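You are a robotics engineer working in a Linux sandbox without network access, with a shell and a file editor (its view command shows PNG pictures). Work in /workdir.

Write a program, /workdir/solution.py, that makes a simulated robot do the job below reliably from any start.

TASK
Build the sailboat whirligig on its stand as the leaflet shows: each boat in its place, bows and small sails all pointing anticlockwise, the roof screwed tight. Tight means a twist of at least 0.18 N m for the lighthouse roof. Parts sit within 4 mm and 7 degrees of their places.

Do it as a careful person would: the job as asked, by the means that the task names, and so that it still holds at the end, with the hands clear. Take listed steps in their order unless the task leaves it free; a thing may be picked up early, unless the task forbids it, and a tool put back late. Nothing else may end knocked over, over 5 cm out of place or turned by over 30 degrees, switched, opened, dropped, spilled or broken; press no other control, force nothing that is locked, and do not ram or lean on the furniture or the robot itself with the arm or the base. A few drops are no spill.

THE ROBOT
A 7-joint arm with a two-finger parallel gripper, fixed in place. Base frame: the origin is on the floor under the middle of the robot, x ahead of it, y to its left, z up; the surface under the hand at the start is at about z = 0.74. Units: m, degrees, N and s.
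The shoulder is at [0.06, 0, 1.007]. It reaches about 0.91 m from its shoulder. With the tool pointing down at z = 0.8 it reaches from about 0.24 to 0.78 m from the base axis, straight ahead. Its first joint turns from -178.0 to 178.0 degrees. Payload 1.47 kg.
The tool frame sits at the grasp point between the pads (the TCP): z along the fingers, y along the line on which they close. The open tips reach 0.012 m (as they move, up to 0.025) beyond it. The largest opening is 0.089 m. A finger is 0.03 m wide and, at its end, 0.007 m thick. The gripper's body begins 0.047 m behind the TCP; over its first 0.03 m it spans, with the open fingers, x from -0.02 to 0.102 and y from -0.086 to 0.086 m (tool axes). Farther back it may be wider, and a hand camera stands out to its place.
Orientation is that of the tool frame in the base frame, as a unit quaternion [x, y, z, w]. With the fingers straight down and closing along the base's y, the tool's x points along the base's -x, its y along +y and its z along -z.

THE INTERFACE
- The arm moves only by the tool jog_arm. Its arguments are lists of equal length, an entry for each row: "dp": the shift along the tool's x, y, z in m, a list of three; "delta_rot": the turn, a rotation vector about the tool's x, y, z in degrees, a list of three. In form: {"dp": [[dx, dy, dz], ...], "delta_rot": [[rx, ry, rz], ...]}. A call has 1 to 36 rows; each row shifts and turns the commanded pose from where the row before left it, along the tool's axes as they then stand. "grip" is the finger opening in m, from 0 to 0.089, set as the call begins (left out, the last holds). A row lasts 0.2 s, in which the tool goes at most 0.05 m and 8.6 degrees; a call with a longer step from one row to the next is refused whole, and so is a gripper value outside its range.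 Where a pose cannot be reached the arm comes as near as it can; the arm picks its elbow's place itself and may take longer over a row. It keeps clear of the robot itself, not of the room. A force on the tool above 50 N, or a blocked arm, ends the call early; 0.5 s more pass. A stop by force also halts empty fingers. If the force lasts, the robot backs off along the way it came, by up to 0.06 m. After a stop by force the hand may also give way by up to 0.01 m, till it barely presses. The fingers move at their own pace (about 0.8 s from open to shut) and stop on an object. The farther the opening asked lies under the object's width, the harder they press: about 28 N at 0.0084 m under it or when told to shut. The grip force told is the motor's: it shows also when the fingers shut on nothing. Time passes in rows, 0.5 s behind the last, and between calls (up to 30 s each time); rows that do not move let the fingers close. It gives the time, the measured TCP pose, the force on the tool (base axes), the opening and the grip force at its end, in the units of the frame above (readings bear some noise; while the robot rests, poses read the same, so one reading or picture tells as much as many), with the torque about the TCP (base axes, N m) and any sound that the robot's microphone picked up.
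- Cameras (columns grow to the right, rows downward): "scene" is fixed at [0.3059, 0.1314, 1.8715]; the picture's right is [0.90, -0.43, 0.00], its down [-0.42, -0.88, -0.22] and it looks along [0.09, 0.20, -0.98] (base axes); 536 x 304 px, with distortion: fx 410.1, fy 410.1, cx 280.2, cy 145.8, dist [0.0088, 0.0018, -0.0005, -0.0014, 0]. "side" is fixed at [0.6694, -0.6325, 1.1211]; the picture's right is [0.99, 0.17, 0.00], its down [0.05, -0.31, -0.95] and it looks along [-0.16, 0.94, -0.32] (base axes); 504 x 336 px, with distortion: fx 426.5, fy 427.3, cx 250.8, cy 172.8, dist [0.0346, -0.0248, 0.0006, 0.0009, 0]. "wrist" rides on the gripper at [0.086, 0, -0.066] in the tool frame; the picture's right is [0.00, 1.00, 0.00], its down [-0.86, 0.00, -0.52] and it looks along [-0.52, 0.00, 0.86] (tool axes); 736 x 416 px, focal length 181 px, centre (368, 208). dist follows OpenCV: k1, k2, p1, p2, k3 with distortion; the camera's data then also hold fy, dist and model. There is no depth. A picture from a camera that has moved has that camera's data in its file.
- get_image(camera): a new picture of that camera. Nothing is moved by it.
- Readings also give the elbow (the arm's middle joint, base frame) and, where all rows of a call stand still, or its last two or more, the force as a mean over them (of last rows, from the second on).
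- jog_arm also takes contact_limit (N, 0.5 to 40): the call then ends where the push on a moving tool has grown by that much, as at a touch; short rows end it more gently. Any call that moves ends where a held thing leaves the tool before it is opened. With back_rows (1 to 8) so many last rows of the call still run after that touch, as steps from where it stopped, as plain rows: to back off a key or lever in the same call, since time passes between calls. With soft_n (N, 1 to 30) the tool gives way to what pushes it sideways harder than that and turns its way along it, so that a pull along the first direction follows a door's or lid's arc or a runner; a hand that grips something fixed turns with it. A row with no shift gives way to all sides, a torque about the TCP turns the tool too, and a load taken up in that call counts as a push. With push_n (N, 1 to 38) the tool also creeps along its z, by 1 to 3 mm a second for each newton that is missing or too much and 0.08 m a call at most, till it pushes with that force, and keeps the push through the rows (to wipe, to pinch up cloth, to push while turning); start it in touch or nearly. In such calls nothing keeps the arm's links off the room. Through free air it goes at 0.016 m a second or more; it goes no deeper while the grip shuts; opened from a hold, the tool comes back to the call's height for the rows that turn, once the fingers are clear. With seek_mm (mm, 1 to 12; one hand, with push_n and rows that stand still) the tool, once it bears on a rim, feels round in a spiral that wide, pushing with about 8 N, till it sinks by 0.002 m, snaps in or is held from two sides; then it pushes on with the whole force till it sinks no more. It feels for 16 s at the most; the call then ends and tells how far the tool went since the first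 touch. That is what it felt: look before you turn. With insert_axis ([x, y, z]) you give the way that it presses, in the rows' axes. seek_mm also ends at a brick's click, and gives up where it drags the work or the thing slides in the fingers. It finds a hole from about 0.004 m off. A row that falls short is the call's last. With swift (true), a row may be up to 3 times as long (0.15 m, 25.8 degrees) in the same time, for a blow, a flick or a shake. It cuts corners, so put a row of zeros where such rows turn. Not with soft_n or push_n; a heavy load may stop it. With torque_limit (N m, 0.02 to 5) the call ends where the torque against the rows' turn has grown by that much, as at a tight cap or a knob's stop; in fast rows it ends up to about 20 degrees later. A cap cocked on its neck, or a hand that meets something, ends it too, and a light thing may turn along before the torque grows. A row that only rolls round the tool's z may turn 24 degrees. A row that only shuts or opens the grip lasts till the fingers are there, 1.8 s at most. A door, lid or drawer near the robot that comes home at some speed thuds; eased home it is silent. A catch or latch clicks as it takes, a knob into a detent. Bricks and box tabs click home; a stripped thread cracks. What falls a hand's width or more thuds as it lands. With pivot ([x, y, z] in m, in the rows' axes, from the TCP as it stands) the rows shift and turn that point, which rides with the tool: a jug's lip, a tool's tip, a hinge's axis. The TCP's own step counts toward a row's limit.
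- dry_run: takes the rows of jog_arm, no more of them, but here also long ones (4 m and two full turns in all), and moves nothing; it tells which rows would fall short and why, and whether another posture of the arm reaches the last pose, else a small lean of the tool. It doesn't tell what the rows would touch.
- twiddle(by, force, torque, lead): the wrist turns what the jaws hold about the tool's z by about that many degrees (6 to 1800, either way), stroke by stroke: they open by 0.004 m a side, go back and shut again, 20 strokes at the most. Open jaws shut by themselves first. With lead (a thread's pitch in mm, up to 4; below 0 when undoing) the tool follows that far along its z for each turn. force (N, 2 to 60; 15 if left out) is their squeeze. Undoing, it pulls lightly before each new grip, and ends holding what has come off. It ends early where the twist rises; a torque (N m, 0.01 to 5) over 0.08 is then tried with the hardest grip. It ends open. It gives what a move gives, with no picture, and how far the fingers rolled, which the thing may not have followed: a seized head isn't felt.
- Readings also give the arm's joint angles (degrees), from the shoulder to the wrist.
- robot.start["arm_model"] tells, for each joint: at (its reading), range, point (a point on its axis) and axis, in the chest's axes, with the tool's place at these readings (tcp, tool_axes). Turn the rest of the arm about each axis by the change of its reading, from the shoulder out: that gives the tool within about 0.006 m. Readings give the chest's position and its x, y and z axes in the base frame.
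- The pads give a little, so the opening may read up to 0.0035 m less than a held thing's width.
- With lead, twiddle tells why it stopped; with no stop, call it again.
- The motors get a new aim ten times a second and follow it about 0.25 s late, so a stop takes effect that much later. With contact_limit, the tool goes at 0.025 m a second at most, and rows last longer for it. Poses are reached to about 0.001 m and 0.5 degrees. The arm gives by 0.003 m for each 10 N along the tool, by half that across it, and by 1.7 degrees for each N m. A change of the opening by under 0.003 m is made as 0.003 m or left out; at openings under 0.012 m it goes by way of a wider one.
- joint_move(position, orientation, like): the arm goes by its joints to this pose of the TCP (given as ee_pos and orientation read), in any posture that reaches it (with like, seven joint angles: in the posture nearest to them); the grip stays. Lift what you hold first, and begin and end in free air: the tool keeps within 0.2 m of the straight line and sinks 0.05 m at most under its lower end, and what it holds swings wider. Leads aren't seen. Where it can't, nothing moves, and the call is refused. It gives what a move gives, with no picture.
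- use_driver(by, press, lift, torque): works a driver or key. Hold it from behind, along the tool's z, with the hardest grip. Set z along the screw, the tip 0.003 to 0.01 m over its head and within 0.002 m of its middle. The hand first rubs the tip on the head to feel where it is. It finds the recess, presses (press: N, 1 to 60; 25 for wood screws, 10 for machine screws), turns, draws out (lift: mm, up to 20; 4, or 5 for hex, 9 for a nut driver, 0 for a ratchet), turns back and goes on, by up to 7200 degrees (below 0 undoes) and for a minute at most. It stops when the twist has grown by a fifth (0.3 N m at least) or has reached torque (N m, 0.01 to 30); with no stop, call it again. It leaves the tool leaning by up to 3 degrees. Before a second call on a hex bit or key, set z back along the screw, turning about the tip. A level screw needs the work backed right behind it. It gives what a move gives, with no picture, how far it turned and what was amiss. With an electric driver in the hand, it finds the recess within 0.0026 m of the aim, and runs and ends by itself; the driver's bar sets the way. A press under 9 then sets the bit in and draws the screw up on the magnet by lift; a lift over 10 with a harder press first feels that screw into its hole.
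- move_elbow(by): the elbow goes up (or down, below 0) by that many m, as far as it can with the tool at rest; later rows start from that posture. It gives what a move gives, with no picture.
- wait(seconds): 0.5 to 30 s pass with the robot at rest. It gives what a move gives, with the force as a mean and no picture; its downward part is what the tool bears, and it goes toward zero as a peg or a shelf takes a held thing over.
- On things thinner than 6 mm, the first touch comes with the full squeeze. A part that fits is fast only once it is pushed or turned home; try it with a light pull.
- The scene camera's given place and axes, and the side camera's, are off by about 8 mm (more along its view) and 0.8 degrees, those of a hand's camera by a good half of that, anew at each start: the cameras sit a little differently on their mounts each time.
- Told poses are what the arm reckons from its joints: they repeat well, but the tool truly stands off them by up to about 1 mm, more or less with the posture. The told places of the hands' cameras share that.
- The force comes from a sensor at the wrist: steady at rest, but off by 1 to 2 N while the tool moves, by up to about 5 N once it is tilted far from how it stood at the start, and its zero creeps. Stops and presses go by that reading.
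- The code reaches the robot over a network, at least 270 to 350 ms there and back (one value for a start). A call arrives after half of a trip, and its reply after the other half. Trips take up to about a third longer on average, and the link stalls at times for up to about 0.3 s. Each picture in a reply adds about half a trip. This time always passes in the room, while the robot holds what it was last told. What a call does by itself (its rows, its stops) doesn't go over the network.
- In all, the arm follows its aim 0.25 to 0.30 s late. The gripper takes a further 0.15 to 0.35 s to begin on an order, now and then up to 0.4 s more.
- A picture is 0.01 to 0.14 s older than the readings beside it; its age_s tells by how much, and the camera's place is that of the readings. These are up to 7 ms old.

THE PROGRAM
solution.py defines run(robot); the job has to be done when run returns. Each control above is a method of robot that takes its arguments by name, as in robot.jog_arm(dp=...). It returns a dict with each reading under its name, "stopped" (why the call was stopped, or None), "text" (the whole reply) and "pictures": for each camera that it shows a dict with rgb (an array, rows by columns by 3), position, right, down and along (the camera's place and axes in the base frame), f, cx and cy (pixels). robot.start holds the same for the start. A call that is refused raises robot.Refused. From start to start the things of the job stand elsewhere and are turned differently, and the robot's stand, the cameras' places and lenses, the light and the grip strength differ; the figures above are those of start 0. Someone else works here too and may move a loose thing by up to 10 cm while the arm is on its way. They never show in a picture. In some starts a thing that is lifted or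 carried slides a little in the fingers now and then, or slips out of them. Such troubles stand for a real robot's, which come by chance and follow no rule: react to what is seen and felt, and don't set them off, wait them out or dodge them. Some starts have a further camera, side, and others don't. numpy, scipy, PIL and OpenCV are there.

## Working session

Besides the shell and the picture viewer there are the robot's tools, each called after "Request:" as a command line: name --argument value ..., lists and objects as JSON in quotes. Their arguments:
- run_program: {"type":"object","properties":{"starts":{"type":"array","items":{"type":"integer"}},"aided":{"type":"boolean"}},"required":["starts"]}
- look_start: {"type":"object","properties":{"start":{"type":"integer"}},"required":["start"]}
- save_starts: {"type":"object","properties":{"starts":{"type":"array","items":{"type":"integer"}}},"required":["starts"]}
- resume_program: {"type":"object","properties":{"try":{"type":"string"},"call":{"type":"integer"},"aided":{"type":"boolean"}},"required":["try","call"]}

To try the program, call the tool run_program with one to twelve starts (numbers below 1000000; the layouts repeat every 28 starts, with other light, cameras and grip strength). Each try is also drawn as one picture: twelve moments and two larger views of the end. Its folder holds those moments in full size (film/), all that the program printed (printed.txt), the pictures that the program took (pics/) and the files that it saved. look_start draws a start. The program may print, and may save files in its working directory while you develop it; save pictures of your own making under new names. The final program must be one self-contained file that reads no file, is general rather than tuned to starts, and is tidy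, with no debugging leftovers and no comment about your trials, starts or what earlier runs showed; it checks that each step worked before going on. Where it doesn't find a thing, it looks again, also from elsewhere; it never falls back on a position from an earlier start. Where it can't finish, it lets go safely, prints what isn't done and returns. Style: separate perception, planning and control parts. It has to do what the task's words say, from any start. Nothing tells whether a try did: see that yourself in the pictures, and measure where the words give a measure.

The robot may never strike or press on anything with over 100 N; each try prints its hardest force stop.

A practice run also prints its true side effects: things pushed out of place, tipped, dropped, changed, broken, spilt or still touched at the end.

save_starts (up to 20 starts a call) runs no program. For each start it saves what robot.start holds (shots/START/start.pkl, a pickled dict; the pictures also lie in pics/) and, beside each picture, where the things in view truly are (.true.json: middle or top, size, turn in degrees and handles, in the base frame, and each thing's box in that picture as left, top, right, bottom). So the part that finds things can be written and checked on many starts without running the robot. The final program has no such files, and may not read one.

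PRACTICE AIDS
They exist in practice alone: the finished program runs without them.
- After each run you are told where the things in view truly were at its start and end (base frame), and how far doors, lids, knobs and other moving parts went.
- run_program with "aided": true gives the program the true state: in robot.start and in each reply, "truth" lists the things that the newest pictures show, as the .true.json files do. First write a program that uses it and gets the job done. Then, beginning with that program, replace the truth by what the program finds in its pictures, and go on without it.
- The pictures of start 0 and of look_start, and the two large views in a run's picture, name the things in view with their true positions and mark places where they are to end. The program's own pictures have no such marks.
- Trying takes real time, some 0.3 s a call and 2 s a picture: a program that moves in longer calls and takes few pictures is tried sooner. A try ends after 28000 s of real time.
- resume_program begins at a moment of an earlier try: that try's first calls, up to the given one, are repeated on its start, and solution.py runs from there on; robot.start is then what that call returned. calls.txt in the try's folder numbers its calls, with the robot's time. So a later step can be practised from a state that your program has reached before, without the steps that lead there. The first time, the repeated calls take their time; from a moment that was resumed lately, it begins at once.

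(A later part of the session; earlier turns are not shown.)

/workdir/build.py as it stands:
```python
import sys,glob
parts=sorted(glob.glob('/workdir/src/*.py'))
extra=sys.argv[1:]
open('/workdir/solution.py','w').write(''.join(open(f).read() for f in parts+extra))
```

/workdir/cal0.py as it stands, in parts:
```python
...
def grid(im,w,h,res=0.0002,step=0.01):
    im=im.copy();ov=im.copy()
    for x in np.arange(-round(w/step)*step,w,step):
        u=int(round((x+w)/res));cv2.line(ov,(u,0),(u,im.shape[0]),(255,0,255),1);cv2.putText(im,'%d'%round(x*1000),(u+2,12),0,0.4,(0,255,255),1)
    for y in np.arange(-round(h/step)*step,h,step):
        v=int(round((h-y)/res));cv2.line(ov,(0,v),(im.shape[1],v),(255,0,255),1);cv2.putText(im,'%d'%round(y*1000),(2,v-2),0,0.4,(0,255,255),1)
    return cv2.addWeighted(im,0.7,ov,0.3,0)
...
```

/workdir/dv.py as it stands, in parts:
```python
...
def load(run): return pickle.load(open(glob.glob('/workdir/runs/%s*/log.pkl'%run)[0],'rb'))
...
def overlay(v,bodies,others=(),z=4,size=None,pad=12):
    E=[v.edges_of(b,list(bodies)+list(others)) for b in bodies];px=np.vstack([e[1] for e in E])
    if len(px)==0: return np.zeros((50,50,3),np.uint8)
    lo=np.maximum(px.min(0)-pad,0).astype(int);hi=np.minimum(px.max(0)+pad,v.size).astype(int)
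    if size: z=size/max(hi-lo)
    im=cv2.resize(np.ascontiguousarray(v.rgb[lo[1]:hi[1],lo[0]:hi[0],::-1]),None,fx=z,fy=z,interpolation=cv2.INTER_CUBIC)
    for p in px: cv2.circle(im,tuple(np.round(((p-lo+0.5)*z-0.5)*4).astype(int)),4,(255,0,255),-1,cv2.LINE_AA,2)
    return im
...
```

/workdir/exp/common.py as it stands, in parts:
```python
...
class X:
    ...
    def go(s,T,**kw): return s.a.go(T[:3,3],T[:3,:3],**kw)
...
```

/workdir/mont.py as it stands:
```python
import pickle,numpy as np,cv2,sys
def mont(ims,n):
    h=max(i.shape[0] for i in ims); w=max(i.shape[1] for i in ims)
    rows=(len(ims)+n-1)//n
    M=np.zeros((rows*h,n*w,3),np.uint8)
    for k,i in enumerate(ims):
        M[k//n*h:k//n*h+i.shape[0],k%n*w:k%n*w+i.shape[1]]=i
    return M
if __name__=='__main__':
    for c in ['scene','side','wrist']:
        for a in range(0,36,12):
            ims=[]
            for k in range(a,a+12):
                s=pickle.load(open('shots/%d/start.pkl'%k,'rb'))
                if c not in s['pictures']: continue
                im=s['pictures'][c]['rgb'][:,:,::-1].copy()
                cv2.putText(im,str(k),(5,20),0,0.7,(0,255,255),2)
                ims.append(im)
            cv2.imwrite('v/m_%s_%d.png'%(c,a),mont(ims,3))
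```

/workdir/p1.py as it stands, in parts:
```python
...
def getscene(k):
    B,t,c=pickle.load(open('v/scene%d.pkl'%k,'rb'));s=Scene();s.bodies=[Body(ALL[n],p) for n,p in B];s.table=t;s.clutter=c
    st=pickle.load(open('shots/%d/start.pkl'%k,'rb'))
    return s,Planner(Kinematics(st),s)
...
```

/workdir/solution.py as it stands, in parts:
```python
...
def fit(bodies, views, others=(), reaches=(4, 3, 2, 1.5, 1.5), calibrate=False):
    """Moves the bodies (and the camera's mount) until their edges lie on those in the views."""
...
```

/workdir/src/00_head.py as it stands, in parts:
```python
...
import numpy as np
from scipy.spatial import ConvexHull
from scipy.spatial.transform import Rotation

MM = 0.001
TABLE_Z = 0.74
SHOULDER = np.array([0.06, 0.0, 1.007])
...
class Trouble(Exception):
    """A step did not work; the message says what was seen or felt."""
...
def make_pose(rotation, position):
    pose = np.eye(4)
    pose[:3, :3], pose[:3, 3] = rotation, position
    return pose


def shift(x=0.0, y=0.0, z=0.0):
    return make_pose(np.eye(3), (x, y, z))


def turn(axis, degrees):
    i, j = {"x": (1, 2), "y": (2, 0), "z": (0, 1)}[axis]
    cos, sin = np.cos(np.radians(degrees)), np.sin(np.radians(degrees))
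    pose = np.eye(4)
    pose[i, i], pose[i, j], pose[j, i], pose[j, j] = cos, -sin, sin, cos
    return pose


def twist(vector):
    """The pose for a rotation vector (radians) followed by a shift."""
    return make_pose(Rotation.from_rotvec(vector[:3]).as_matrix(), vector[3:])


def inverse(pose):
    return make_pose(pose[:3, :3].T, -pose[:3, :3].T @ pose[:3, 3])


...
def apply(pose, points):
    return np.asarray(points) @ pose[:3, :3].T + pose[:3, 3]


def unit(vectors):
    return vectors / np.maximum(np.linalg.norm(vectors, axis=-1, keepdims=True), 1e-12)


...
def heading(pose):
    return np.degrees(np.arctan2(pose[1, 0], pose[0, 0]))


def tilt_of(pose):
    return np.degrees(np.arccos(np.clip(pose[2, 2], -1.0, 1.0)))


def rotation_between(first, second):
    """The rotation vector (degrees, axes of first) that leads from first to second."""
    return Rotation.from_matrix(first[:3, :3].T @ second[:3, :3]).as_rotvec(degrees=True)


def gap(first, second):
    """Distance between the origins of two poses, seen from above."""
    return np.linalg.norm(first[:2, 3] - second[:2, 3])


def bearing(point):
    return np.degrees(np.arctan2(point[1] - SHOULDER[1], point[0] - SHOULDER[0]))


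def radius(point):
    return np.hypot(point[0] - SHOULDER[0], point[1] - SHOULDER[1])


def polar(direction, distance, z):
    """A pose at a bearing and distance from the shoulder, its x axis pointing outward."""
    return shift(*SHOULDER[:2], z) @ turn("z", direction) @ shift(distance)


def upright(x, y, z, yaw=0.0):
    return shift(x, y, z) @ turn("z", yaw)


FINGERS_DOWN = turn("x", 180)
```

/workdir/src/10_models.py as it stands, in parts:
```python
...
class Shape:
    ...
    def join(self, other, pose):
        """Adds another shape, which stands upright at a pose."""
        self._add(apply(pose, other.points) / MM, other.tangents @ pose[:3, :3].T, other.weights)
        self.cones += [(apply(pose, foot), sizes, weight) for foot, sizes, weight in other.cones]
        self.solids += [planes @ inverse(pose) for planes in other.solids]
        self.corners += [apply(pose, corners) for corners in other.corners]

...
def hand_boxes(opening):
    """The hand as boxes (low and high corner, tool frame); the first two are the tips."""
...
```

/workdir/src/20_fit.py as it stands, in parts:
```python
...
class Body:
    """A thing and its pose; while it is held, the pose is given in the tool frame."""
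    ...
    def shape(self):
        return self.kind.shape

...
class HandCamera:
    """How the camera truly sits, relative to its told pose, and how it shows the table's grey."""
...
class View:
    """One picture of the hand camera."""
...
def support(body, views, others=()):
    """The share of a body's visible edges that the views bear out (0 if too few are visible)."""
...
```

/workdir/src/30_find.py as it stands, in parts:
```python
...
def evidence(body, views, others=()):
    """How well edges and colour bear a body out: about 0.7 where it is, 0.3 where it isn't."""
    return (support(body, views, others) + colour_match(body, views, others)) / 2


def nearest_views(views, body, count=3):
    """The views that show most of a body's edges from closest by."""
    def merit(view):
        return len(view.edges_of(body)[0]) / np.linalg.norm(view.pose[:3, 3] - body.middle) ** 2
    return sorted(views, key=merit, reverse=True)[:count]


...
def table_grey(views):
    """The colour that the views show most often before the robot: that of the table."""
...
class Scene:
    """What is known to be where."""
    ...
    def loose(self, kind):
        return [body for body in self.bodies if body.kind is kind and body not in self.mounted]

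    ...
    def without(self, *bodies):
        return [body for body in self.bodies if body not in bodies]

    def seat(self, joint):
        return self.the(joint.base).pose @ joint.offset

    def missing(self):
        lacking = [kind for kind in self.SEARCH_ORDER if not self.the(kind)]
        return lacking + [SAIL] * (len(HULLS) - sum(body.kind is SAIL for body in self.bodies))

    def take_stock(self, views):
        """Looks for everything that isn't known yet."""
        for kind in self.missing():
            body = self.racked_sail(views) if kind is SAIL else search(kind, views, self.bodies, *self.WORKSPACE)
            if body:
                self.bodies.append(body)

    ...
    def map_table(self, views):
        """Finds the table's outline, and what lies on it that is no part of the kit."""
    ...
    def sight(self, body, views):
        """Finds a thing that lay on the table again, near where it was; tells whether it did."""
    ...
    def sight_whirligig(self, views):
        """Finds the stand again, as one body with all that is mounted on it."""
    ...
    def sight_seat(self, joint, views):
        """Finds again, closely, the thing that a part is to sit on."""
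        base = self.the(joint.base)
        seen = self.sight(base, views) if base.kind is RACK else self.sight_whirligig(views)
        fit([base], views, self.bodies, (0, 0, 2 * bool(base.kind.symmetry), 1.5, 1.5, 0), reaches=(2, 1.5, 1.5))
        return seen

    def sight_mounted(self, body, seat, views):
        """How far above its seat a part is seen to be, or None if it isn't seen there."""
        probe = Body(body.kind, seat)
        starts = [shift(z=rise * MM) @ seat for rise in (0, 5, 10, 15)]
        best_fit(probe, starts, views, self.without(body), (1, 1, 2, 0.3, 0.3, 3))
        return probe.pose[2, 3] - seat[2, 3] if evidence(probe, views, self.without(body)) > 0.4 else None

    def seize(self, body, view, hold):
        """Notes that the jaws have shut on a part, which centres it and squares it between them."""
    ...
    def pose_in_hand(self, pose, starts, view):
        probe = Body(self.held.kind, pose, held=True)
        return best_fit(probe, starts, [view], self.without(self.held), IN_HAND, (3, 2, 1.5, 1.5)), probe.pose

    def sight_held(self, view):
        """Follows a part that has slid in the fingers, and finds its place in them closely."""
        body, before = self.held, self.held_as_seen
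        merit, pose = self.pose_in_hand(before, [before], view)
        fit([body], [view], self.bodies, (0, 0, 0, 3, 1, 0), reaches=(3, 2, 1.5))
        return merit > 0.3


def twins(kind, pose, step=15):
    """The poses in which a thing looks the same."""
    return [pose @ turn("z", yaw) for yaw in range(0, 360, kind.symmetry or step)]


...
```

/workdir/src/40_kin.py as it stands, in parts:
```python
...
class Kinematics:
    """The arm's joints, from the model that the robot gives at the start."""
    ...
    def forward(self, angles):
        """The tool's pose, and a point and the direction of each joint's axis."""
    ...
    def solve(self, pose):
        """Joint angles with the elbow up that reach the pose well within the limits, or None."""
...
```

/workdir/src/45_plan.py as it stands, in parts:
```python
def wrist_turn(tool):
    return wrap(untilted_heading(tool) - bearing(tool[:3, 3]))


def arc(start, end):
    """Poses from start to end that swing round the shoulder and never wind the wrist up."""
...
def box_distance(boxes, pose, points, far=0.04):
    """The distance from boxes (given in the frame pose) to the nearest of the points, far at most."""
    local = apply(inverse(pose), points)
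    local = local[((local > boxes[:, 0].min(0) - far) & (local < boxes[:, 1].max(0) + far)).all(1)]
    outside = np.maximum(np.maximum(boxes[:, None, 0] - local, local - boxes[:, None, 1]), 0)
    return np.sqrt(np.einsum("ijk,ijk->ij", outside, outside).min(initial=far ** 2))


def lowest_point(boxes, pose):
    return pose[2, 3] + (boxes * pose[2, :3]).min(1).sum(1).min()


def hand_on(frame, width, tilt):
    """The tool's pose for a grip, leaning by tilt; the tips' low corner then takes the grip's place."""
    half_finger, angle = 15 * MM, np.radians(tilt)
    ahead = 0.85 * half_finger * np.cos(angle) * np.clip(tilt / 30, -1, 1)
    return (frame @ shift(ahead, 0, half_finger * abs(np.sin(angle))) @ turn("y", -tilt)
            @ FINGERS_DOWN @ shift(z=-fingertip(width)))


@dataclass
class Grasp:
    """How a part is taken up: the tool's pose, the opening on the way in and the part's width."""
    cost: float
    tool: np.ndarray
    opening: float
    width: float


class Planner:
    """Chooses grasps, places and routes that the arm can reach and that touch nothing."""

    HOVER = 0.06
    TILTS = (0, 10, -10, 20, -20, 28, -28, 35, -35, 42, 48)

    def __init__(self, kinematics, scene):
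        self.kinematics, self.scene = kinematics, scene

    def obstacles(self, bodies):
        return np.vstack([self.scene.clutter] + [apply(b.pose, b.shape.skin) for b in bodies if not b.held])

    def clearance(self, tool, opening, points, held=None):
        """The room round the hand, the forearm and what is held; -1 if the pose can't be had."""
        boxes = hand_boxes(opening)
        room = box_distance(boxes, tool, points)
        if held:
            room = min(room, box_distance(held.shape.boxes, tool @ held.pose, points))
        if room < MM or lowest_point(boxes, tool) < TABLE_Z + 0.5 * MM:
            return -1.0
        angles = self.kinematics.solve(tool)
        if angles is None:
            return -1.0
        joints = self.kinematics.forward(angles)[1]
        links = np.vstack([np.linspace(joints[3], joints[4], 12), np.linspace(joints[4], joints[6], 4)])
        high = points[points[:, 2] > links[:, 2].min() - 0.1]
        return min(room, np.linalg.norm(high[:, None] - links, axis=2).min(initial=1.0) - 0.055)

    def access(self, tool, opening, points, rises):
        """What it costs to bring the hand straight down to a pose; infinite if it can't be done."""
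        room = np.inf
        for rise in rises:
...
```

```bash
cd /workdir && python3 - <<'EOF'
p='src/45_plan.py';s=open(p).read()
i=s.index('@dataclass\nclass Grasp')
s=s[:i]+'''@dataclass
class Grasp:
    """How a part is taken up: the tool's pose, the opening on the way in and the part's width."""
    cost: float
    tool: np.ndarray
    opening: float
    width: float


class Planner:
    """Chooses grasps, places and routes that the arm can reach and that touch nothing."""

    HOVER = 0.06
    TILTS = (0, 10, -10, 20, -20, 28, -28, 35, -35, 42, 48)

    def __init__(self, kinematics, scene):
        self.kinematics, self.scene = kinematics, scene

    def obstacles(self, *ignored):
        standing = [body for body in self.scene.without(*ignored) if not body.held]
        return np.vstack([self.scene.clutter] + [apply(body.pose, body.shape.skin) for body in standing])

    def clearance(self, tool, opening, points, held=None):
        """The room round the hand, the forearm and what is held; -1 if the pose can't be had."""
        boxes = hand_boxes(opening)
        room = box_distance(boxes, tool, points)
        if held:
            room = min(room, held.shape.distance(tool @ held.pose, points))
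        if room < MM or lowest_point(boxes, tool) < TABLE_Z + 0.5 * MM:
            return -1.0
        angles = self.kinematics.solve(tool)
        if angles is None:
            return -1.0
        joints = self.kinematics.forward(angles)[1]
        links = np.vstack([np.linspace(joints[3], joints[4], 12), np.linspace(joints[4], joints[6], 4)])
        high = points[points[:, 2] > links[:, 2].min() - 0.1]
        return min(room, np.linalg.norm(high[:, None] - links, axis=2).min(initial=1.0) - 0.055)

    def access(self, tool, opening, points, rises):
        """What it costs to bring the hand straight down to a pose; infinite if it can't be done."""
        room = np.inf
        for rise in rises:
            room = min(room, self.clearance(shift(z=rise) @ tool, opening, points))
            if room < 1.5 * MM:
                return np.inf
        return max(0.0, 8 - room / MM) / 2 + abs(wrist_turn(tool)) / 150

    def cheapest(self, tools, cost_of):
        """The tool pose of least cost, trying those first that turn the wrist least."""
        best = np.inf, None
        for tool in sorted(tools, key=lambda tool: abs(wrist_turn(tool))):
            if abs(wrist_turn(tool)) / 150 >= best[0]:
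                break
            best = min(best, (cost_of(tool), tool), key=lambda item: item[0])
        return best

    def holds(self, body, slant):
        """The ways to hold a part, cheapest first: cost, the tool in the part's frame, and width."""
        found = []
        for grip, tilt in product(body.kind.grips, self.TILTS):
            for yaw in (0, 180) if body.kind.symmetry == 360 else (0,):
                tool = hand_on(grip.frame @ turn("z", yaw), grip.width, tilt)
                if abs(tilt) <= slant and box_distance(hand_boxes(grip.width + 8 * MM), tool, body.shape.skin) > 2 * MM:
                    found.append((grip.cost + abs(tilt) / 10 + 0.3 * (tilt < 0), tool, grip.width))
        return sorted(found, key=lambda item: item[0])

    def grasp(self, body, hold, width, points):
        """The best way in to a part with a given hold, with the jaws as wide as there is room for."""
        best = Grasp(np.inf, None, 0, width)
        for spare, penalty in ((18 * MM, 0), (10 * MM, 0.7), (5 * MM, 2)):
            opening = min(width + spare, 0.088)
            if penalty < best.cost:
                cost, tool = self.cheapest([twin @ hold for twin in twins(body.kind, body.pose)],
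                                           lambda tool: self.access(tool, opening, points, (0, self.HOVER, 0.03)))
                best = min(best, Grasp(cost + penalty, tool, opening, width), key=lambda grasp: grasp.cost)
        return best

    def placing(self, poses, depth, hold, width, points):
        """The best of the tool poses that bring a held part down to one of the poses."""
        rises = max(depth - 0.04, 0), depth + 0.025
        return self.cheapest([pose @ hold for pose in poses],
                             lambda tool: self.access(tool, width + 10 * MM, points, rises))

    def transfer(self, body, poses, depth, slant):
        """The best grasp with which a part can be taken and brought to one of the poses, or None."""
        points, best = self.obstacles(body), Grasp(np.inf, None, 0, 0)
        if any(body.shape.distance(shift(z=rise) @ body.pose, points) < MM for rise in (0.025, 0.045, self.HOVER)):
            return None
        for cost, hold, width in self.holds(body, slant):
            if cost >= best.cost:
                break
            cost += self.placing(poses, depth, hold, width, points)[0]
            if cost < best.cost:
                grasp = self.grasp(body, hold, width, points)
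                grasp.cost += cost
                best = min(best, grasp, key=lambda grasp: grasp.cost)
        return best if best.tool is not None else None

    def fitting(self, body, joint):
        """The best grasp for fitting a part at a joint, or None."""
        return self.transfer(body, twins(body.kind, self.scene.seat(joint)), joint.depth, body.kind.slant)

    def free_spots(self, body, near):
        """Sets of poses on bare table, within easy reach and clear of the whirligig; the nearest first."""
        points, stand = self.obstacles(body), self.scene.the(STAND)
        spots = [polar(direction, distance, TABLE_Z)
                 for direction, distance in product(range(-70, 110, 5), np.arange(0.36, 0.65, 0.04))]
        for spot in sorted(spots, key=lambda spot: np.linalg.norm(spot[:2, 3] - near[:2])):
            poses = [pose for pose in (spot @ turn("z", yaw) for yaw in range(0, 360, 15))
                     if gap(spot, stand.pose) > 0.21 + body.shape.extent / 2
                     and min(map(self.scene.inland, apply(pose, body.shape.boxes.reshape(-1, 3)))) > 0.04
                     and body.shape.distance(pose, points) > 0.03]
            if len(poses) >= 4:
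                yield poses

    def free_slots(self):
        """The joints of the rack that hold no sail, the nearest to the robot first."""
        sails = [sail for sail in self.scene.loose(SAIL) if not sail.held]
        free = [joint for joint in RACK_JOINTS if all(gap(self.scene.seat(joint), sail.pose) > 0.03 for sail in sails)]
        return sorted(free, key=lambda joint: radius(self.scene.seat(joint)[:3, 3]))

    def parking(self, body):
        """The best grasp for bringing a part to where it is easy to take up, or None."""
        if body.kind is SAIL:
            grasps = (self.fitting(body, joint) for joint in self.free_slots())
        else:
            grasps = (self.transfer(body, poses, 0.035, 90) for poses in islice(self.free_spots(body, body.middle), 12))
        return next(filter(None, grasps), None)

    def cross_heading(self):
        """The heading for the teal arm that keeps the pegs in reach and the boats clear of other things."""
        stand = self.scene.the(STAND)
        others = [body for body in self.scene.without(stand) if body.kind not in (BRASS_DISC, TEAL_ARM)]
        skins = [apply(body.pose, body.shape.skin) for body in others]
        boat = np.vstack([np.linspace((0, 0, 0), (140, 0, 0), 15), np.linspace((122, -45, 0), (122, 67, 0), 12)]) * MM

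        def cost(yaw):
            boats = [apply(upright(*stand.pose[:3, 3], yaw + quarter), boat) for quarter in range(0, 360, 90)]
            reach = np.array([radius(points[-5]) for points in boats])
            total = (np.maximum(np.maximum(reach - 0.67, 0.31 - reach), 0) ** 2).sum() / 0.03 ** 2
            for skin in skins:
                away = cdist(np.vstack(boats)[:, :2], skin[:, :2]).min()
                total += max(0, 1 - away / 0.06) * (10 if skin[:, 2].max() > TABLE_Z + 0.06 else 1)
            return total

        return min(bearing(stand.pose[:3, 3]) + np.arange(-45, 45, 5), key=cost)

    def in_the_way(self):
        """The kinds of part that lie where they couldn't be taken up once the cross is on."""
        stand, blocked = self.scene.the(STAND), []
        poses = {body: body.pose for body in self.scene.bodies}
        for yaw in (-4, 4):
            stand.pose = poses[stand] @ turn("z", yaw)
            for joint in ROD_JOINTS + [ROOF_JOINT] + HULL_JOINTS:
                body = self.scene.the(joint.kind)
                if gap(body.pose, stand.pose) < 0.2 + body.shape.extent and joint not in ROD_JOINTS[:2]:
                    if joint.kind not in blocked and not self.fitting(body, joint):
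                        blocked.append(joint.kind)
                body.pose = self.scene.seat(joint)
            for body, pose in poses.items():
                body.pose = pose
        return blocked

    def next_sail(self, joints):
        """The sail and joint to bring together next: the hardest pair of the easiest pairing."""
        sails, no_way = self.scene.loose(SAIL), 100
        grasps = [[self.fitting(sail, joint) for joint in joints] for sail in sails]
        costs = np.array([[grasp.cost if grasp else no_way for grasp in row] for row in grasps])
        row, column = max(zip(*linear_sum_assignment(costs)), key=lambda pair: costs[pair] % no_way)
        return sails[row], joints[column]

    def viewpoint(self, tool, opening):
        """A pose a little above and beside a fitting pose, from which the camera sees the seat."""
        points = self.obstacles()
        choices = [self.within_reach(shift(z=0.025) @ tool @ shift(-0.03, side)) for side in (0.035, -0.035)]
        return max(choices, key=lambda pose: self.clearance(pose, opening, points, self.scene.held))

    def clear_height(self, tool, opening, room):
        """How far above a pose the hand first has so much room round it."""
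        boxes, points = hand_boxes(opening), self.obstacles()
        return next((rise for rise in np.arange(0, 0.2, 2 * MM)
                     if box_distance(boxes, shift(z=rise) @ tool, points) > room), 0.2)

    def within_reach(self, tool):
        """The pose itself, or the nearest one at that height and bearing that the arm reaches."""
        inward = unit(np.r_[SHOULDER[:2] - tool[:2, 3], 0]) * np.sign(radius(tool[:3, 3]) - 0.45)
        for step in np.arange(0, 0.3, 0.01):
            if self.kinematics.solve(shift(*step * inward) @ tool) is not None:
                return shift(*step * inward) @ tool
        return tool

    def climb(self, tool, height):
        """Poses that lead up to a height, as straight as the arm's reach allows."""
        count = int(np.ceil(max(height - tool[2, 3], 0) / 0.03))
        return [self.within_reach(shift(z=rise) @ tool) for rise in np.linspace(0, height - tool[2, 3], count + 1)[1:]]

    def route(self, start, end, opening):
        """Poses that lead from start to end: up, round and down, no higher than is needed; or None."""
        points, held = self.obstacles(), self.scene.held

        def room(poses):
            return min((self.clearance(tool, opening, points, held) for tool in poses), default=1.0)

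        best, wanted = (-np.inf, None), min(0.025, abs(room([start])) - MM, room([end]) - MM)
        for height in np.arange(max(start[2, 3], end[2, 3]), 1.2, 0.025):
            up, down = [start] + self.climb(start, height), self.climb(end, height)[::-1] + [end]
            over = [self.within_reach(tool) for tool in arc(up[-1], down[0])[:-1]]
            spare = min(room(over[1:-1]) - 0.025, room(up[1:] + over[:1] + over[-1:] + down) - wanted)
            best = max(best, (spare, up[1:] + up[-1:] + over + down[:1] + down), key=lambda item: item[0])
            if spare >= 0:
                break
        return best[1] if best[0] > -0.5 and wanted > 0 else None
'''
open(p,'w').write(s)
p='src/00_head.py';s=open(p).read()
s=s.replace('''from scipy.spatial import ConvexHull
''','''from scipy.optimize import linear_sum_assignment
from scipy.spatial import ConvexHull
from scipy.spatial.distance import cdist
''')
open(p,'w').write(s)
EOF
cat > src/50_arm.py <<'EOF'


# ======================================================================================
# Control
# ======================================================================================

def spiral(spacing, rings):
    """Steps (x, y) that lead from the middle outward over the points of a hexagonal grid."""
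    corners = [spacing * turn("z", angle)[:2, 0] for angle in range(0, 420, 60)]
    places = [np.zeros(2)] + [(ring - along) * corners[side] + along * corners[side + 1]
                              for ring in range(1, rings + 1) for side in range(6) for along in range(ring)]
    return np.diff(places, axis=0)


class Arm:
    """Moves the hand and reads its senses. Each move starts from the pose last read."""

    MAX_ROWS = 36

    def __init__(self, robot):
        self.robot, self.camera = robot, HandCamera()
        self._read(robot.start)

    def _read(self, reply):
        self.tool = make_pose(Rotation.from_quat(reply["orientation"]).as_matrix(), reply["ee_pos"])
        self.opening, self.angles = reply["gripper_width"], np.array(reply["joint angles"])
        return reply.get("stopped")

    def look(self):
        view = View(self.robot.get_image(camera="wrist")["pictures"]["wrist"], self.camera, self.opening)
        self.tool = view.tool
        return view

    def _jog(self, poses, step=0.04, pause=1, **options):
        """Goes through the poses in straight lines; gives the reason if it is stopped on the way."""
        rows = []
        for start, end in zip([self.tool] + poses, poses):
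            offset, rotation = end[:3, 3] - start[:3, 3], rotation_between(start, end)
            count = int(max(np.linalg.norm(offset) / step, np.linalg.norm(rotation) / 8)) + 1
            for done in np.arange(count) / count:
                axes = start[:3, :3] @ Rotation.from_rotvec(done * rotation, degrees=True).as_matrix()
                rows.append(np.r_[offset @ axes, rotation] / count)
        rows = np.array(rows + [np.zeros(6)] * pause)
        for chunk in np.array_split(rows, -(-len(rows) // self.MAX_ROWS)):
            stopped = self._read(self.robot.jog_arm(dp=chunk[:, :3].tolist(), delta_rot=chunk[:, 3:].tolist(), **options))
            if stopped:
                return stopped
        return None

    def move(self, poses, step=0.04):
        """Goes through the poses in free air."""
        stopped = self._jog(poses, step)
        if stopped or np.linalg.norm(self.tool[:3, 3] - poses[-1][:3, 3]) > 0.012:
            raise Trouble(stopped or "the hand didn't get to where it was sent")

    def rise(self, height):
        self.move([shift(z=height) @ self.tool], step=0.02)

    def feel(self, pose, force=4, step=0.01):
        """Goes to a pose slowly; tells whether it touched something first."""
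        return bool(self._jog([pose], step, contact_limit=force))

    def set_jaws(self, opening):
        self._jog([], pause=2, grip=opening)

    def set_posture(self, tool, angles):
        """Goes to a pose by the joints; tells whether the robot agreed to."""
        try:
            self._read(self.robot.joint_move(position=tool[:3, 3].tolist(), like=angles.tolist(),
                                             orientation=Rotation.from_matrix(tool[:3, :3]).as_quat().tolist()))
        except self.robot.Refused:
            return False
        return True

    def find_hole(self, mouth):
        """Taps a held part down round a pose until it goes in; tells whether it did."""
        for step in spiral(0.8 * MM, 2):
            touched = self.feel(shift(z=mouth[2, 3] - 5 * MM - self.tool[2, 3]) @ self.tool, 3, 2 * MM)
            if not touched or self.tool[2, 3] < mouth[2, 3] - 3.5 * MM:
                return True
            if self.tool[2, 3] > mouth[2, 3] + 5 * MM:
                break
            self.move([shift(z=2 * MM) @ self.tool, shift(*step, 2 * MM) @ self.tool])
        return False

    def screw(self, torque):
        """Turns what is between the jaws by one turn at most; tells whether it got tight."""
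        stopped = self._read(self.robot.twiddle(by=360, force=25, torque=torque, lead=1.25))
        return "torque asked" in (stopped or "")
EOF
cat > src/60_job.py <<'EOF'


# ======================================================================================
# The job
# ======================================================================================

def survey_pose(direction, distance, height=1.08, tilt=25):
    return polar(direction, distance, height) @ turn("y", -tilt) @ FINGERS_DOWN


SURVEY_ROUNDS = [
    [survey_pose(direction, 0.42) for direction in (-50, -15, 20, 55, 90)]
    + [survey_pose(direction, 0.68) for direction in (85, 59, 33, 7, -19, -45)],
    [survey_pose(direction, 0.55, 1.06, 10) for direction in range(-60, 110, 20)]
    + [survey_pose(direction, 0.74, 1.06, 35) for direction in range(98, -70, -26)],
]


def has_moved(before, after, distance=6 * MM, angle=5):
    return gap(before, after) > distance or np.linalg.norm(rotation_between(before, after)) > angle


class Builder:
    """Carries out the leaflet's steps, and checks each by eye or by feel."""

    TRIES = 4
    TIGHT = 0.3

    def __init__(self, robot):
        self.arm, self.scene = Arm(robot), Scene()
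        self.kinematics = Kinematics(robot.start)
        self.planner = Planner(self.kinematics, self.scene)
        self.width = 0.0

    # ---- Getting about and looking

    def travel(self, goal):
        route = self.planner.route(self.arm.tool, goal, self.arm.opening)
        if not route:
            raise Trouble("there is no clear way for the hand")
        self.arm.move(route)

    def look_from(self, pose):
        self.travel(self.planner.within_reach(pose))
        return self.arm.look()

    def take_up_posture(self):
        """Brings the arm from whatever posture it has to one with the elbow up."""
        self.arm.rise(1.12 - self.arm.tool[2, 3])
        for pose in SURVEY_ROUNDS[0]:
            pose = shift(z=0.04) @ pose
            if self.arm.set_posture(pose, self.kinematics.solve(pose)):
                return

    def survey(self):
        """Looks the table over until all parts are found; gives the views."""
        views = []
        for poses in SURVEY_ROUNDS:
            views += [self.look_from(pose) for pose in poses]
            self.arm.camera.grey = table_grey(views)
            self.scene.take_stock(views)
            if not self.scene.missing():
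                break
        return views

    def calibrate(self, views):
        """Finds how the camera sits from four looks at the stand, and corrects what was seen so far."""
        stand = self.scene.the(STAND)
        if not stand:
            raise Trouble("the stand is nowhere to be seen")
        above = upright(*stand.pose[:2, 3], 0.97, bearing(stand.pose[:3, 3]))
        close = [self.look_from(above @ turn("z", yaw) @ shift(0.03) @ FINGERS_DOWN) for yaw in (-135, -45, 45, 135)]
        near = [body for body in self.scene.bodies if gap(body.pose, stand.pose) < 0.35 and body.kind is not LEAFLET]
        fit(near, close, self.scene.bodies, reaches=(6, 4, 3, 2, 1.5, 1.5), calibrate=True)
        for body in self.scene.without(*near):
            fit([body], nearest_views(views, body), self.scene.bodies)
        self.scene.map_table(views)

    # ---- Handling a part

    def take(self, body, choose_grasp):
        """Picks a part up with the grasp that choose_grasp gives; tells False if it gives none."""
        for _ in range(self.TRIES):
            grasp, before = choose_grasp(), body.pose
            if not grasp:
                return False
            self.arm.set_jaws(grasp.opening)
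            if not self.scene.sight(body, [self.look_from(shift(z=Planner.HOVER) @ grasp.tool)]):
                raise Trouble(f"the {body.kind.name} isn't where it was")
            if not has_moved(before, body.pose):
                break
        else:
            raise Trouble(f"the {body.kind.name} is seen at another place each time")
        hold = inverse(before) @ grasp.tool
        self.arm.move([shift(z=Planner.HOVER) @ body.pose @ hold])
        if self.arm.feel(body.pose @ hold):
            raise Trouble(f"the hand touched something on its way to the {body.kind.name}")
        fit([body], [self.arm.look()], self.scene.bodies, reaches=(3, 2, 1.5))
        self.width = grasp.width
        self.arm.set_jaws(max(grasp.width - 12 * MM, 0.0))
        if not self.holding():
            raise Trouble(f"the jaws didn't shut on the {body.kind.name}")
        self.scene.seize(body, self.arm.look(), hold)
        self.arm.rise(Planner.HOVER)
        return True

    def holding(self):
        return abs(self.arm.opening - self.width) < min(4 * MM, 0.6 * self.width)

    def let_go(self, pose):
        """Opens the jaws, with the part coming to rest at a pose, and lifts the hand off it."""
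        body = self.scene.held
        self.arm.set_jaws(self.width + 10 * MM)
        body.pose, body.held = pose, False
        self.arm.rise(self.planner.clear_height(self.arm.tool, self.arm.opening, 0.02))

    def set_down(self):
        """Puts the held part on the nearest free spot of the table."""
        body, points = self.scene.held, self.planner.obstacles()
        spots = islice(self.planner.free_spots(body, self.arm.tool[:3, 3]), 40)
        tools = (self.planner.placing(poses, 0.035, inverse(body.pose), self.width, points)[1] for poses in spots)
        tool = next((tool for tool in tools if tool is not None), None)
        if tool is None:
            raise Trouble(f"there is no room to put the {body.kind.name} down")
        self.travel(shift(z=Planner.HOVER) @ tool)
        if not self.arm.feel(shift(z=8 * MM) @ tool):
            self.arm.feel(shift(z=-5 * MM) @ tool, 3, 2 * MM)
        self.let_go(tool @ body.pose)

    def put_away(self):
        """Puts the held part where it is easy to take up again."""
        if self.scene.held.kind is SAIL:
            self.insert(self.planner.free_slots()[0])
        else:
            self.set_down()

    def relocate(self, body):
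        if not self.take(body, lambda: self.planner.parking(body)):
            raise Trouble(f"the {body.kind.name} can't be taken up where it lies")
        self.put_away()

    def fetch(self, body, joint):
        """Takes a part up so that it can be fitted, by way of a better place if need be."""
        for _ in range(2):
            if self.take(body, lambda: self.planner.fitting(body, joint)):
                return
            self.relocate(body)
        raise Trouble(f"the {body.kind.name} can't be brought to its place")

    def line_up(self, joint):
        """Looks at the held part and its seat from close by; gives the tool's pose for the seat."""
        body = self.scene.held
        for _ in range(self.TRIES):
            before = self.scene.seat(joint)
            tool = self.planner.placing(twins(body.kind, before), joint.depth, inverse(body.pose),
                                        self.width, self.planner.obstacles())[1]
            if tool is None:
                raise Trouble(f"the {body.kind.name} can't be fitted the way it is held")
            twin = inverse(before) @ tool @ body.pose
            view = self.look_from(self.planner.viewpoint(shift(z=joint.depth) @ tool, self.arm.opening))
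            if not self.scene.sight_seat(joint, [view]):
                raise Trouble(f"the {joint.base.name} isn't where it was")
            if not self.scene.sight_held(view):
                raise Trouble(f"the {body.kind.name} isn't seen between the fingers")
            if not has_moved(before, self.scene.seat(joint)):
                return self.scene.seat(joint) @ twin @ inverse(body.pose)
        raise Trouble(f"the {joint.base.name} is seen at another place each time")

    def insert(self, joint):
        """Brings the held part down onto its seat, or as near as the hand can go, and lets go."""
        body, seated = self.scene.held, self.line_up(joint)
        mouth = shift(z=joint.depth) @ seated
        self.arm.move([shift(z=0.02) @ mouth, shift(z=0.02) @ mouth, shift(z=6 * MM) @ mouth], step=0.02)
        if not self.arm.find_hole(mouth):
            self.arm.rise(0.025)
            raise Trouble(f"the {body.kind.name} didn't go onto the {joint.base.name}")
        spared = self.planner.clear_height(seated, self.width + 10 * MM, 2 * MM)
        self.arm.feel(shift(z=seated[2, 3] + (spared or -2 * MM) - self.arm.tool[2, 3]) @ self.arm.tool, 5, 5 * MM)
        self.let_go(self.scene.seat(joint))

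    def check_seated(self, body, joint, height=0.0):
        view = self.arm.look()
        self.scene.mounted.append(body)
        self.scene.sight_whirligig([view])
        rise = self.scene.sight_mounted(body, self.scene.seat(joint), [view])
        if rise is None or rise > height + 2.5 * MM:
            raise Trouble(f"the {body.kind.name} isn't seen on its seat")

    # ---- The steps

    def make_room(self):
        """Settles how the cross is to stand, and moves parts away that it would cover."""
        stand = self.scene.the(STAND)
        stand.pose = upright(*stand.pose[:3, 3], self.planner.cross_heading())
        for kind in self.planner.in_the_way():
            self.relocate(self.scene.the(kind))

    def mount(self, joint, body=None):
        body = body or self.scene.the(joint.kind)
        self.fetch(body, joint)
        self.insert(joint)
        self.check_seated(body, joint)

    def screw_roof(self):
        roof = self.scene.the(ROOF)
        self.fetch(roof, ROOF_JOINT)
        self.insert(ROOF_JOINT)
        self.check_seated(roof, ROOF_JOINT, 5 * MM)
        above = upright(*roof.pose[:3, 3], bearing(roof.pose[:3, 3]))
        grip = hand_on(above @ ROOF.grips[0].frame, ROOF.grips[0].width, 0)
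        self.arm.set_jaws(ROOF.grips[0].width + 12 * MM)
        self.travel(shift(z=0.04) @ grip)
        self.arm.feel(shift(z=5 * MM) @ grip)
        for _ in range(8):
            tight = self.arm.screw(self.TIGHT)
            self.arm.move([make_pose(grip[:3, :3], np.r_[grip[:2, 3], max(self.arm.tool[2, 3], grip[2, 3] + MM)])])
            if tight:
                break
        self.arm.rise(0.05)
        self.scene.mounted.remove(roof)
        self.check_seated(roof, ROOF_JOINT)

    def build(self):
        self.take_up_posture()
        self.calibrate(self.survey())
        self.make_room()
        for joint in ROD_JOINTS:
            self.mount(joint)
        self.screw_roof()
        for joint in HULL_JOINTS:
            self.mount(joint)
        joints = list(SAIL_JOINTS)
        while joints:
            sail, joint = self.planner.next_sail(joints)
            self.mount(joint, sail)
            joints.remove(joint)
        self.travel(survey_pose(bearing(self.arm.tool[:3, 3]), 0.42, 1.12))


def run(robot):
    Builder(robot).build()
EOF
cat > rec.py <<'EOF'


# ---- development recorder
import pickle as _pk, time as _time, traceback as _tb
np.set_printoptions(suppress=True, precision=3, linewidth=200)
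_LOG = []; _B = []; _N = [0, 0.0]; _LAST = {}
def _snap():
    s = _B[0].scene
    return dict(bodies=[(b.kind.name, b.pose.copy(), b.held, b in s.mounted) for b in s.bodies], error=_B[0].arm.camera.error.copy(), grey=_B[0].arm.camera.grey.copy(), table=s.table, clutter=s.clutter, seen=s.held_as_seen)
def _say(*a): print('%4d %6.1f' % tuple(_N), *a)
class _Robot:
    def __init__(s, r): s._r = r; s.start = r.start; s.Refused = r.Refused
    def __getattr__(s, n):
        def call(**kw):
            rep = getattr(s._r, n)(**kw); _N[0] += 1; _N[1] = rep.get('time_s', _N[1])
            if n == 'get_image':
                _LOG.append(dict(call=_N[0], opening=_B[0].arm.opening, stack=[f.name for f in _tb.extract_stack() if f.name[0] != '_' and f.name not in ('call', 'look', 'wrapped', 'run', '<module>')][-4:], truth=rep.get('truth'), pic={k: v for k, v in rep['pictures'][kw['camera']].items() if k != 'rgb'}, **_snap()))
            else:
                _LAST.update(rep)
                st = rep.get('stopped')
                if n != 'jog_arm' or (st and 'as much as was asked' not in st): _say('  .', n, st, np.round(rep['joint angles']).astype(int), rep['gripper_width'], rep['ee_pos'])
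                extra = [l for l in rep['text'].split('\n') if l.split(':')[0] not in ('time_s', 'ee_pos', 'orientation', 'force', 'ft_torque', 'gripper_width', 'grasp_force', 'joint angles', 'elbow', 'chest position', 'chest axes', 'fingers rolled', 'strokes') and not l.startswith(('stopped', 'mean force', 'joints allow'))]
                if extra: _say('  !', extra)
            return rep
        return call
def _trace(cls, name, after):
    f = getattr(cls, name)
    def wrapped(self, *a, **k):
        before = {b: b.pose for b in _B[0].scene.bodies}
        r = f(self, *a, **k); after(self, a, r, before); return r
    setattr(cls, name, wrapped)
def _d(p, q): return '%s %s' % (((q - p)[:3, 3] / MM).round(1), np.degrees(Rotation.from_matrix(q[:3, :3] @ p[:3, :3].T).as_rotvec()).round(1))
_trace(Scene, 'sight', lambda s, a, r, B: _say(' sight', a[0].kind.name, r, _d(B[a[0]], a[0].pose), '%.2f' % evidence(a[0], a[1], s.bodies)))
_trace(Scene, 'sight_seat', lambda s, a, r, B: _say(' seat', r, _d(B[s.the(a[0].base)], s.the(a[0].base).pose), '%.2f' % support(s.the(a[0].base), a[1], s.bodies)))
_trace(Scene, 'sight_mounted', lambda s, a, r, B: _say(' mounted', a[0].kind.name, r if r is None else round(r / MM, 1), 'yaw %.1f' % heading(s.the(STAND).pose)))
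_trace(Scene, 'seize', lambda s, a, r, B: _say(' seize', a[0].kind.name, 'off', _d(inverse(a[2]), inverse(a[1].tool) @ B[a[0]]), 'bias', _d(a[0].pose, s.held_as_seen), 'w', _B[0].arm.opening, 'tilt %.0f' % (180 - tilt_of(a[1].tool)), np.round(_B[0].arm.angles).astype(int)))
def _held(s, a, r, B):
    m, p = s.pose_in_hand(s.held_as_seen, [s.held_as_seen], a[0]); _say(' held', r, _d(B[s.held], s.held.pose), 'free', _d(s.held_as_seen, p), '%.2f' % m, np.round(_B[0].arm.angles).astype(int))
_trace(Scene, 'sight_held', _held)
_trace(Planner, 'in_the_way', lambda s, a, r, B: _say('in the way', [k.name for k in r], 'yaw', heading(s.scene.the(STAND).pose)))
_trace(Builder, 'calibrate', lambda s, a, r, B: _say('cal', np.degrees(s.arm.camera.error[:3]), s.arm.camera.error[3:] / MM, [k.name for k in s.scene.missing()]))
_trace(Builder, 'set_down', lambda s, a, r, B: _say('set down'))
_fh = Arm.find_hole
def _find_hole(self, mouth):
    n = _N[0]; p = self.tool; r = _fh(self, mouth); _say(' hole', r, 'taps', (_N[0] - n + 1) // 2, ((self.tool - mouth)[:3, 3] / MM).round(1), 'start', ((p - mouth)[:3, 3] / MM).round(1), 'F', _LAST['force']); return r
Arm.find_hole = _find_hole
_lg = Builder.let_go
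def _let_go(self, pose):
    _say(' let go', _d(pose, self.arm.tool @ self.scene.held.pose) if self.scene.held.kind.symmetry == 360 else (((self.arm.tool @ self.scene.held.pose) - pose)[:3, 3] / MM).round(1), 'F', _LAST['force']); _lg(self, pose)
Builder.let_go = _let_go
_init = Builder.__init__
def _init2(self, robot): _B.append(self); _init(self, robot)
Builder.__init__ = _init2
_run = run
def run(robot):
    t0 = _time.time()
    try: _run(_Robot(robot))
    except Exception: _say(_tb.format_exc()[-900:])
    _LOG.append(dict(call=_N[0], **_snap())); _pk.dump(_LOG, open('log.pkl', 'wb')); _say('END cpu %.0f real %.0f' % (_time.process_time(), _time.time() - t0))
EOF
python3 build.py rec.py && python3 -c "import solution" && cat > p2.py <<'EOF'
from p1 import *
for k in map(int,sys.argv[1:]):
    s,P=getscene(k);stand=s.the(STAND);t0=time.time();y=P.cross_heading();t1=time.time();stand.pose=upright(*stand.pose[:3,3],y)
    print(k,'r %.2f'%radius(stand.pose[:3,3]),y-bearing(stand.pose[:3,3]),[q.name for q in P.in_the_way()],t1-t0,time.time()-t1)
    g=P.fitting(s.the(TEAL_ARM),ROD_JOINTS[1]);t0=time.time();r=P.route(upright(*stand.pose[:2,3],0.97)@FINGERS_DOWN,shift(z=0.06)@g.tool,0.04);print(len(r),time.time()-t0)
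EOF
python3 p2.py 0 2 9 11 14 20 22
```

```text
0 r 0.45 -15.0 ['orange hull'] 0.09110641479492188 0.6851491928100586
14 0.09908151626586914
2 r 0.53 -45.0 ['white arm'] 0.0833287239074707 0.1914370059967041
13 0.08107519149780273
9 r 0.37 30.0 [] 0.08501744270324707 1.6329424381256104
20 0.16278433799743652
11 r 0.64 -45.0 ['white tower piece'] 0.07826876640319824 1.3912262916564941
14 0.12959051132202148
14 r 0.47 19.999999999999996 ['white tower piece', 'red hull'] 0.08175778388977051 0.06728005409240723
13 0.08916449546813965
20 r 0.57 35.0 ['roof'] 0.0826883316040039 0.9235374927520752
17 0.08604049682617188
22 r 0.52 -5.0 [] 0.08497786521911621 0.7210831642150879
19 0.15836572647094727
```

Request:
run_program --starts '[22]' --aided true

```text
start 22: the program ran to its end; ended at 192 s after 82 calls; force stops 0; side effects: wg bearing is still touched; picture: runs/017_start22/film.png
truly, at the start (base frame, m): whirligig stand middle [0.354, 0.432, 0.834], turned 23.0 degrees; brass bearing disc middle [0.51, 0.295, 0.744], turned 173.0 degrees; teal cross arm middle [0.062, 0.424, 0.756], turned 137.0 degrees; white cross arm middle [0.207, 0.541, 0.756], turned 57.0 degrees; red boat hull middle [0.473, 0.088, 0.752], turned -48.0 degrees; wooden sail middle [0.038, 0.621, 0.81], turned -63.0 degrees; blue boat hull middle [0.573, -0.029, 0.752], turned -27.0 degrees; wooden sail middle [0.1, 0.653, 0.81], turned -63.0 degrees; orange boat hull middle [0.579, 0.136, 0.752], turned -74.0 degrees; wooden sail middle [0.163, 0.685, 0.81], turned -63.0 degrees; green boat hull middle [0.717, 0.032, 0.752], turned 131.0 degrees; wooden sail middle [0.225, 0.716, 0.81], turned -63.0 degrees; white tower piece middle [0.636, 0.333, 0.762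], turned 25.0 degrees; black tower piece middle [0.85, 0.273, 0.757], turned 144.0 degrees; gallery disc middle [0.421, 0.238, 0.744], turned -26.0 degrees; lantern bead middle [0.54, 0.464, 0.751], turned 140.0 degrees
truly, at the end (base frame, m): whirligig stand middle [0.354, 0.432, 0.834], turned 23.0 degrees; brass bearing disc middle [0.36, 0.432, 0.958], turned -165.0 degrees; teal cross arm middle [0.062, 0.424, 0.756], turned 137.0 degrees; white cross arm middle [0.207, 0.541, 0.756], turned 57.0 degrees; red boat hull middle [0.473, 0.088, 0.752], turned -48.0 degrees; wooden sail middle [0.038, 0.621, 0.81], turned -63.0 degrees; blue boat hull middle [0.573, -0.029, 0.752], turned -27.0 degrees; wooden sail middle [0.1, 0.653, 0.81], turned -63.0 degrees; orange boat hull middle [0.579, 0.136, 0.752], turned -74.0 degrees; wooden sail middle [0.163, 0.685, 0.81], turned -63.0 degrees; green boat hull middle [0.717, 0.032, 0.752], turned 131.0 degrees; wooden sail middle [0.225, 0.716, 0.81], turned -63.0 degrees; white tower piece middle [0.636, 0.333, 0.762], turned 25.0 degrees; black tower piece middle [0.85, 0.273, 0.757], turned 144.0 degrees; gallery disc middle [0.421, 0.238, 0.744], turned -26.0 degrees; lantern bead middle [0.54, 0.464, 0.751], turned 140.0 degrees
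   2    5.9   . joint_move None [-48 -31  -2 129  -1  56   1] 0.0887 [0.3296, -0.3215, 1.1198]
  33  105.2 cal [ 0.965 -0.459  0.034] [1.469 2.579 1.059] []
  33  105.2 in the way [] yaw 50.6678981932347
  36  117.8  sight brass disc True [-1.   0.3  0. ] [0. 0. 0.] 0.91
  41  126.1  seize brass disc off [ 0.  -0.1  0.2] [-0.2 -0.1 -0.4] bias [-0.   0.2 -0.5] [0.  0.5 0. ] w 0.0552 tilt 0 [-10  40  46 112 -41  46  30]
  44  132.2  seat True [ 2.4 -0.7  0. ] [ 0.  0. -0.] 0.73
  44  132.2  held True [-0.3  0.8  0. ] [0. 0. 0.] free [ 2.1  0.6 -2.5] [-0.  2.  0.] 0.46 [-22  13  80 112 -14  67  12]
  81  190.0  hole False taps 18 [ 1.5 -1.5  1.6] start [-0.1 -0.5  5.3] F [0.2, -0.2, -1.2]
  82  191.4 Traceback (most recent call last):
  File "solution.py", line 1626, in run
    try: _run(_Robot(robot))
         ~~~~^^^^^^^^^^^^^^^
  File "solution.py", line 1569, in run
    Builder(robot).build()
    ~~~~~~~~~~~~~~~~~~~~^^
  File "solution.py", line 1556, in build
    self.mount(joint)
    ~~~~~~~~~~^^^^^^^
  File "solution.py", line 1529, in mount
    self.insert(joint)
    ~~~~~~~~~~~^^^^^^^
  File "solution.py", line 1504, in insert
    raise Trouble(f"the {body.kind.name} didn't go onto the {joint.base.name}")
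<run_path>.Trouble: the brass disc didn't go onto the stand

  82  191.4 END cpu 31 real 108
```

```bash
cd /workdir && cat > lg.py <<'EOF'
from dv import *
import json,sys,os
from PIL import Image
ALL={k.name:k for k in Scene.SEARCH_ORDER+[SAIL]}
def rundir(r): return sorted(glob.glob('/workdir/runs/%s*'%r))[-1] if not os.path.isdir('/workdir/runs/'+r) else '/workdir/runs/'+r
class Run:
    def __init__(s,r):
        s.d=rundir(r);s.L=pickle.load(open(s.d+'/log.pkl','rb'));s.k=int(s.d.split('start')[1].split('_')[0]);s.E={e['call']:e for e in s.L if 'pic' in e}
    def scene(s,e):
        S=Scene();S.table=e['table'];S.clutter=e['clutter'];S.held_as_seen=e['seen']
        for n,p,h,m in e['bodies']:
            S.bodies.append(Body(ALL[n],p,h))
            if m: S.mounted.append(S.bodies[-1])
        return S
    def after(s,c): return s.scene(next(e for e in s.L if e['call']>c or 'pic' not in e))
    def before(s,c): return s.scene(s.E[c])
    def cam(s,e=None):
        e=e or s.L[-1];c=HandCamera();c.error=e['error'].copy();c.correction=twist(c.error);c.grey=e['grey'];return c
    def view(s,c,cam=None):
        e=s.E[c];p=dict(e['pic']);p['rgb']=np.array(Image.open(s.d+'/pics/%03d_wrist.png'%c).convert('RGB'));v=View(p,cam or s.cam(),e['opening']);v.rgb=p['rgb'];return v
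    def ls(s):
        for c,e in s.E.items(): print(c,'/'.join(e['stack']),[n for n,p,h,m in e['bodies'] if h])
EOF
cat > q.py <<'EOF'
from lg import *
R=Run('017');R.ls();ims=[]
for c in (39,41,44):
    v=R.view(c);S=R.after(c) if c!=39 else R.before(41);B=[S.the(BRASS_DISC)]+([S.the(STAND)] if c==44 else [])
    ims.append(overlay(v,B,S.bodies,size=640,pad=25));print(S.the(STAND).pose[:3,3]*1000,S.the(BRASS_DISC).pose[:3,3]*1000)
cv2.imwrite('v/a.png',mont(ims,3))
print(R.E[44]['truth'])
EOF
python3 q.py; ls runs/017*/pics | tr '\n' ' '
```

```text
4 build/survey/look_from []
6 build/survey/look_from []
8 build/survey/look_from []
10 build/survey/look_from []
12 build/survey/look_from []
14 build/survey/look_from []
16 build/survey/look_from []
18 build/survey/look_from []
20 build/survey/look_from []
22 build/survey/look_from []
24 build/survey/look_from []
27 build/calibrate/look_from []
29 build/calibrate/look_from []
31 build/calibrate/look_from []
33 build/calibrate/look_from []
36 mount/fetch/take/look_from []
39 build/mount/fetch/take []
41 build/mount/fetch/take []
44 mount/insert/line_up/look_from ['brass disc']
[352.2562 427.9164 740.    ] [506.2606 290.037  740.    ]
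000_scene.json 000_scene.png 000_side.json 000_side.png 000_wrist.json 000_wrist.png 005_wrist.json 005_wrist.png 008_wrist.json 008_wrist.png 010_wrist.json 010_wrist.png 013_wrist.json 013_wrist.png 015_wrist.json 015_wrist.png 018_wrist.json 018_wrist.png 020_wrist.json 020_wrist.png 023_wrist.json 023_wrist.png 026_wrist.json 026_wrist.png 028_wrist.json 028_wrist.png 031_wrist.json 031_wrist.png 036_wrist.json 036_wrist.png 039_wrist.json 039_wrist.png 042_wrist.json 042_wrist.png 045_wrist.json 045_wrist.png 049_wrist.json 049_wrist.png 052_wrist.json 052_wrist.png 055_wrist.json 055_wrist.png 059_wrist.json 059_wrist.png Traceback (most recent call last):
  File "/workdir/q.py", line 4, in <module>
    v=R.view(c);S=R.after(c) if c!=39 else R.before(41);B=[S.the(BRASS_DISC)]+([S.the(STAND)] if c==44 else [])
  File "/workdir/lg.py", line 20, in view
    e=s.E[c];p=dict(e['pic']);p['rgb']=np.array(Image.open(s.d+'/pics/%03d_wrist.png'%c).convert('RGB'));v=View(p,cam or s.cam(),e['opening']);v.rgb=p['rgb'];return v
                                                ~~~~~~~~~~^^^^^^^^^^^^^^^^^^^^^^^^^^^^^^
    fp = builtins.open(filename, "rb")
FileNotFoundError: [Errno 2] No such file or directory: '/workdir/runs/017_start22/pics/041_wrist.png'
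```

```bash
cd /workdir && python3 - <<'EOF'
s=open('lg.py').read()
s=s.replace("Image.open(s.d+'/pics/%03d_wrist.png'%c)","Image.open(sorted(glob.glob(s.d+'/pics/*_wrist.png'),key=lambda f:int(f.split('/')[-1].split('_')[0]))[1+list(s.E).index(c)])")
open('lg.py','w').write(s)
EOF
cat > q.py <<'EOF'
from lg import *
R=Run('017');ims=[]
for c in (27,29,31,33,39,44):
    v=R.view(c);S=R.after(max(c,33)) if c!=39 else R.before(41);B=[S.the(BRASS_DISC)]*(c>33)+([S.the(STAND)] if c!=39 else [])
    ims.append(overlay(v,B,S.bodies,size=500,pad=25));print(S.the(STAND).pose[:3,3]*1000,S.the(BRASS_DISC).pose[:3,3]*1000,support(B[0],[v],S.bodies))
cv2.imwrite('v/a.png',mont(ims,3))
print(R.E[44]['truth'][0])
EOF
python3 q.py
```

```text
[352.2562 427.9164 740.    ] [507.7901 289.8739 740.    ] 0.5692355343140781
[352.2562 427.9164 740.    ] [507.7901 289.8739 740.    ] 0.7875549571518684
[352.2562 427.9164 740.    ] [507.7901 289.8739 740.    ] 0.2924315956714202
[352.2562 427.9164 740.    ] [507.7901 289.8739 740.    ] 0.4120048092928984
[352.2562 427.9164 740.    ] [506.2606 290.037  740.    ] 0.7951246807913239
[354.7058 427.2383 740.    ] [-0.3038  0.8062 23.9166] 0.4031070632224638
{'name': 'whirligig stand', 'centre': [0.354, 0.432, 0.834], 'size': [0.13, 0.13, 0.188], 'yaw': 23.0, 'tilt': 0, 'foot_top_z': [0.74, 0.928]}
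```

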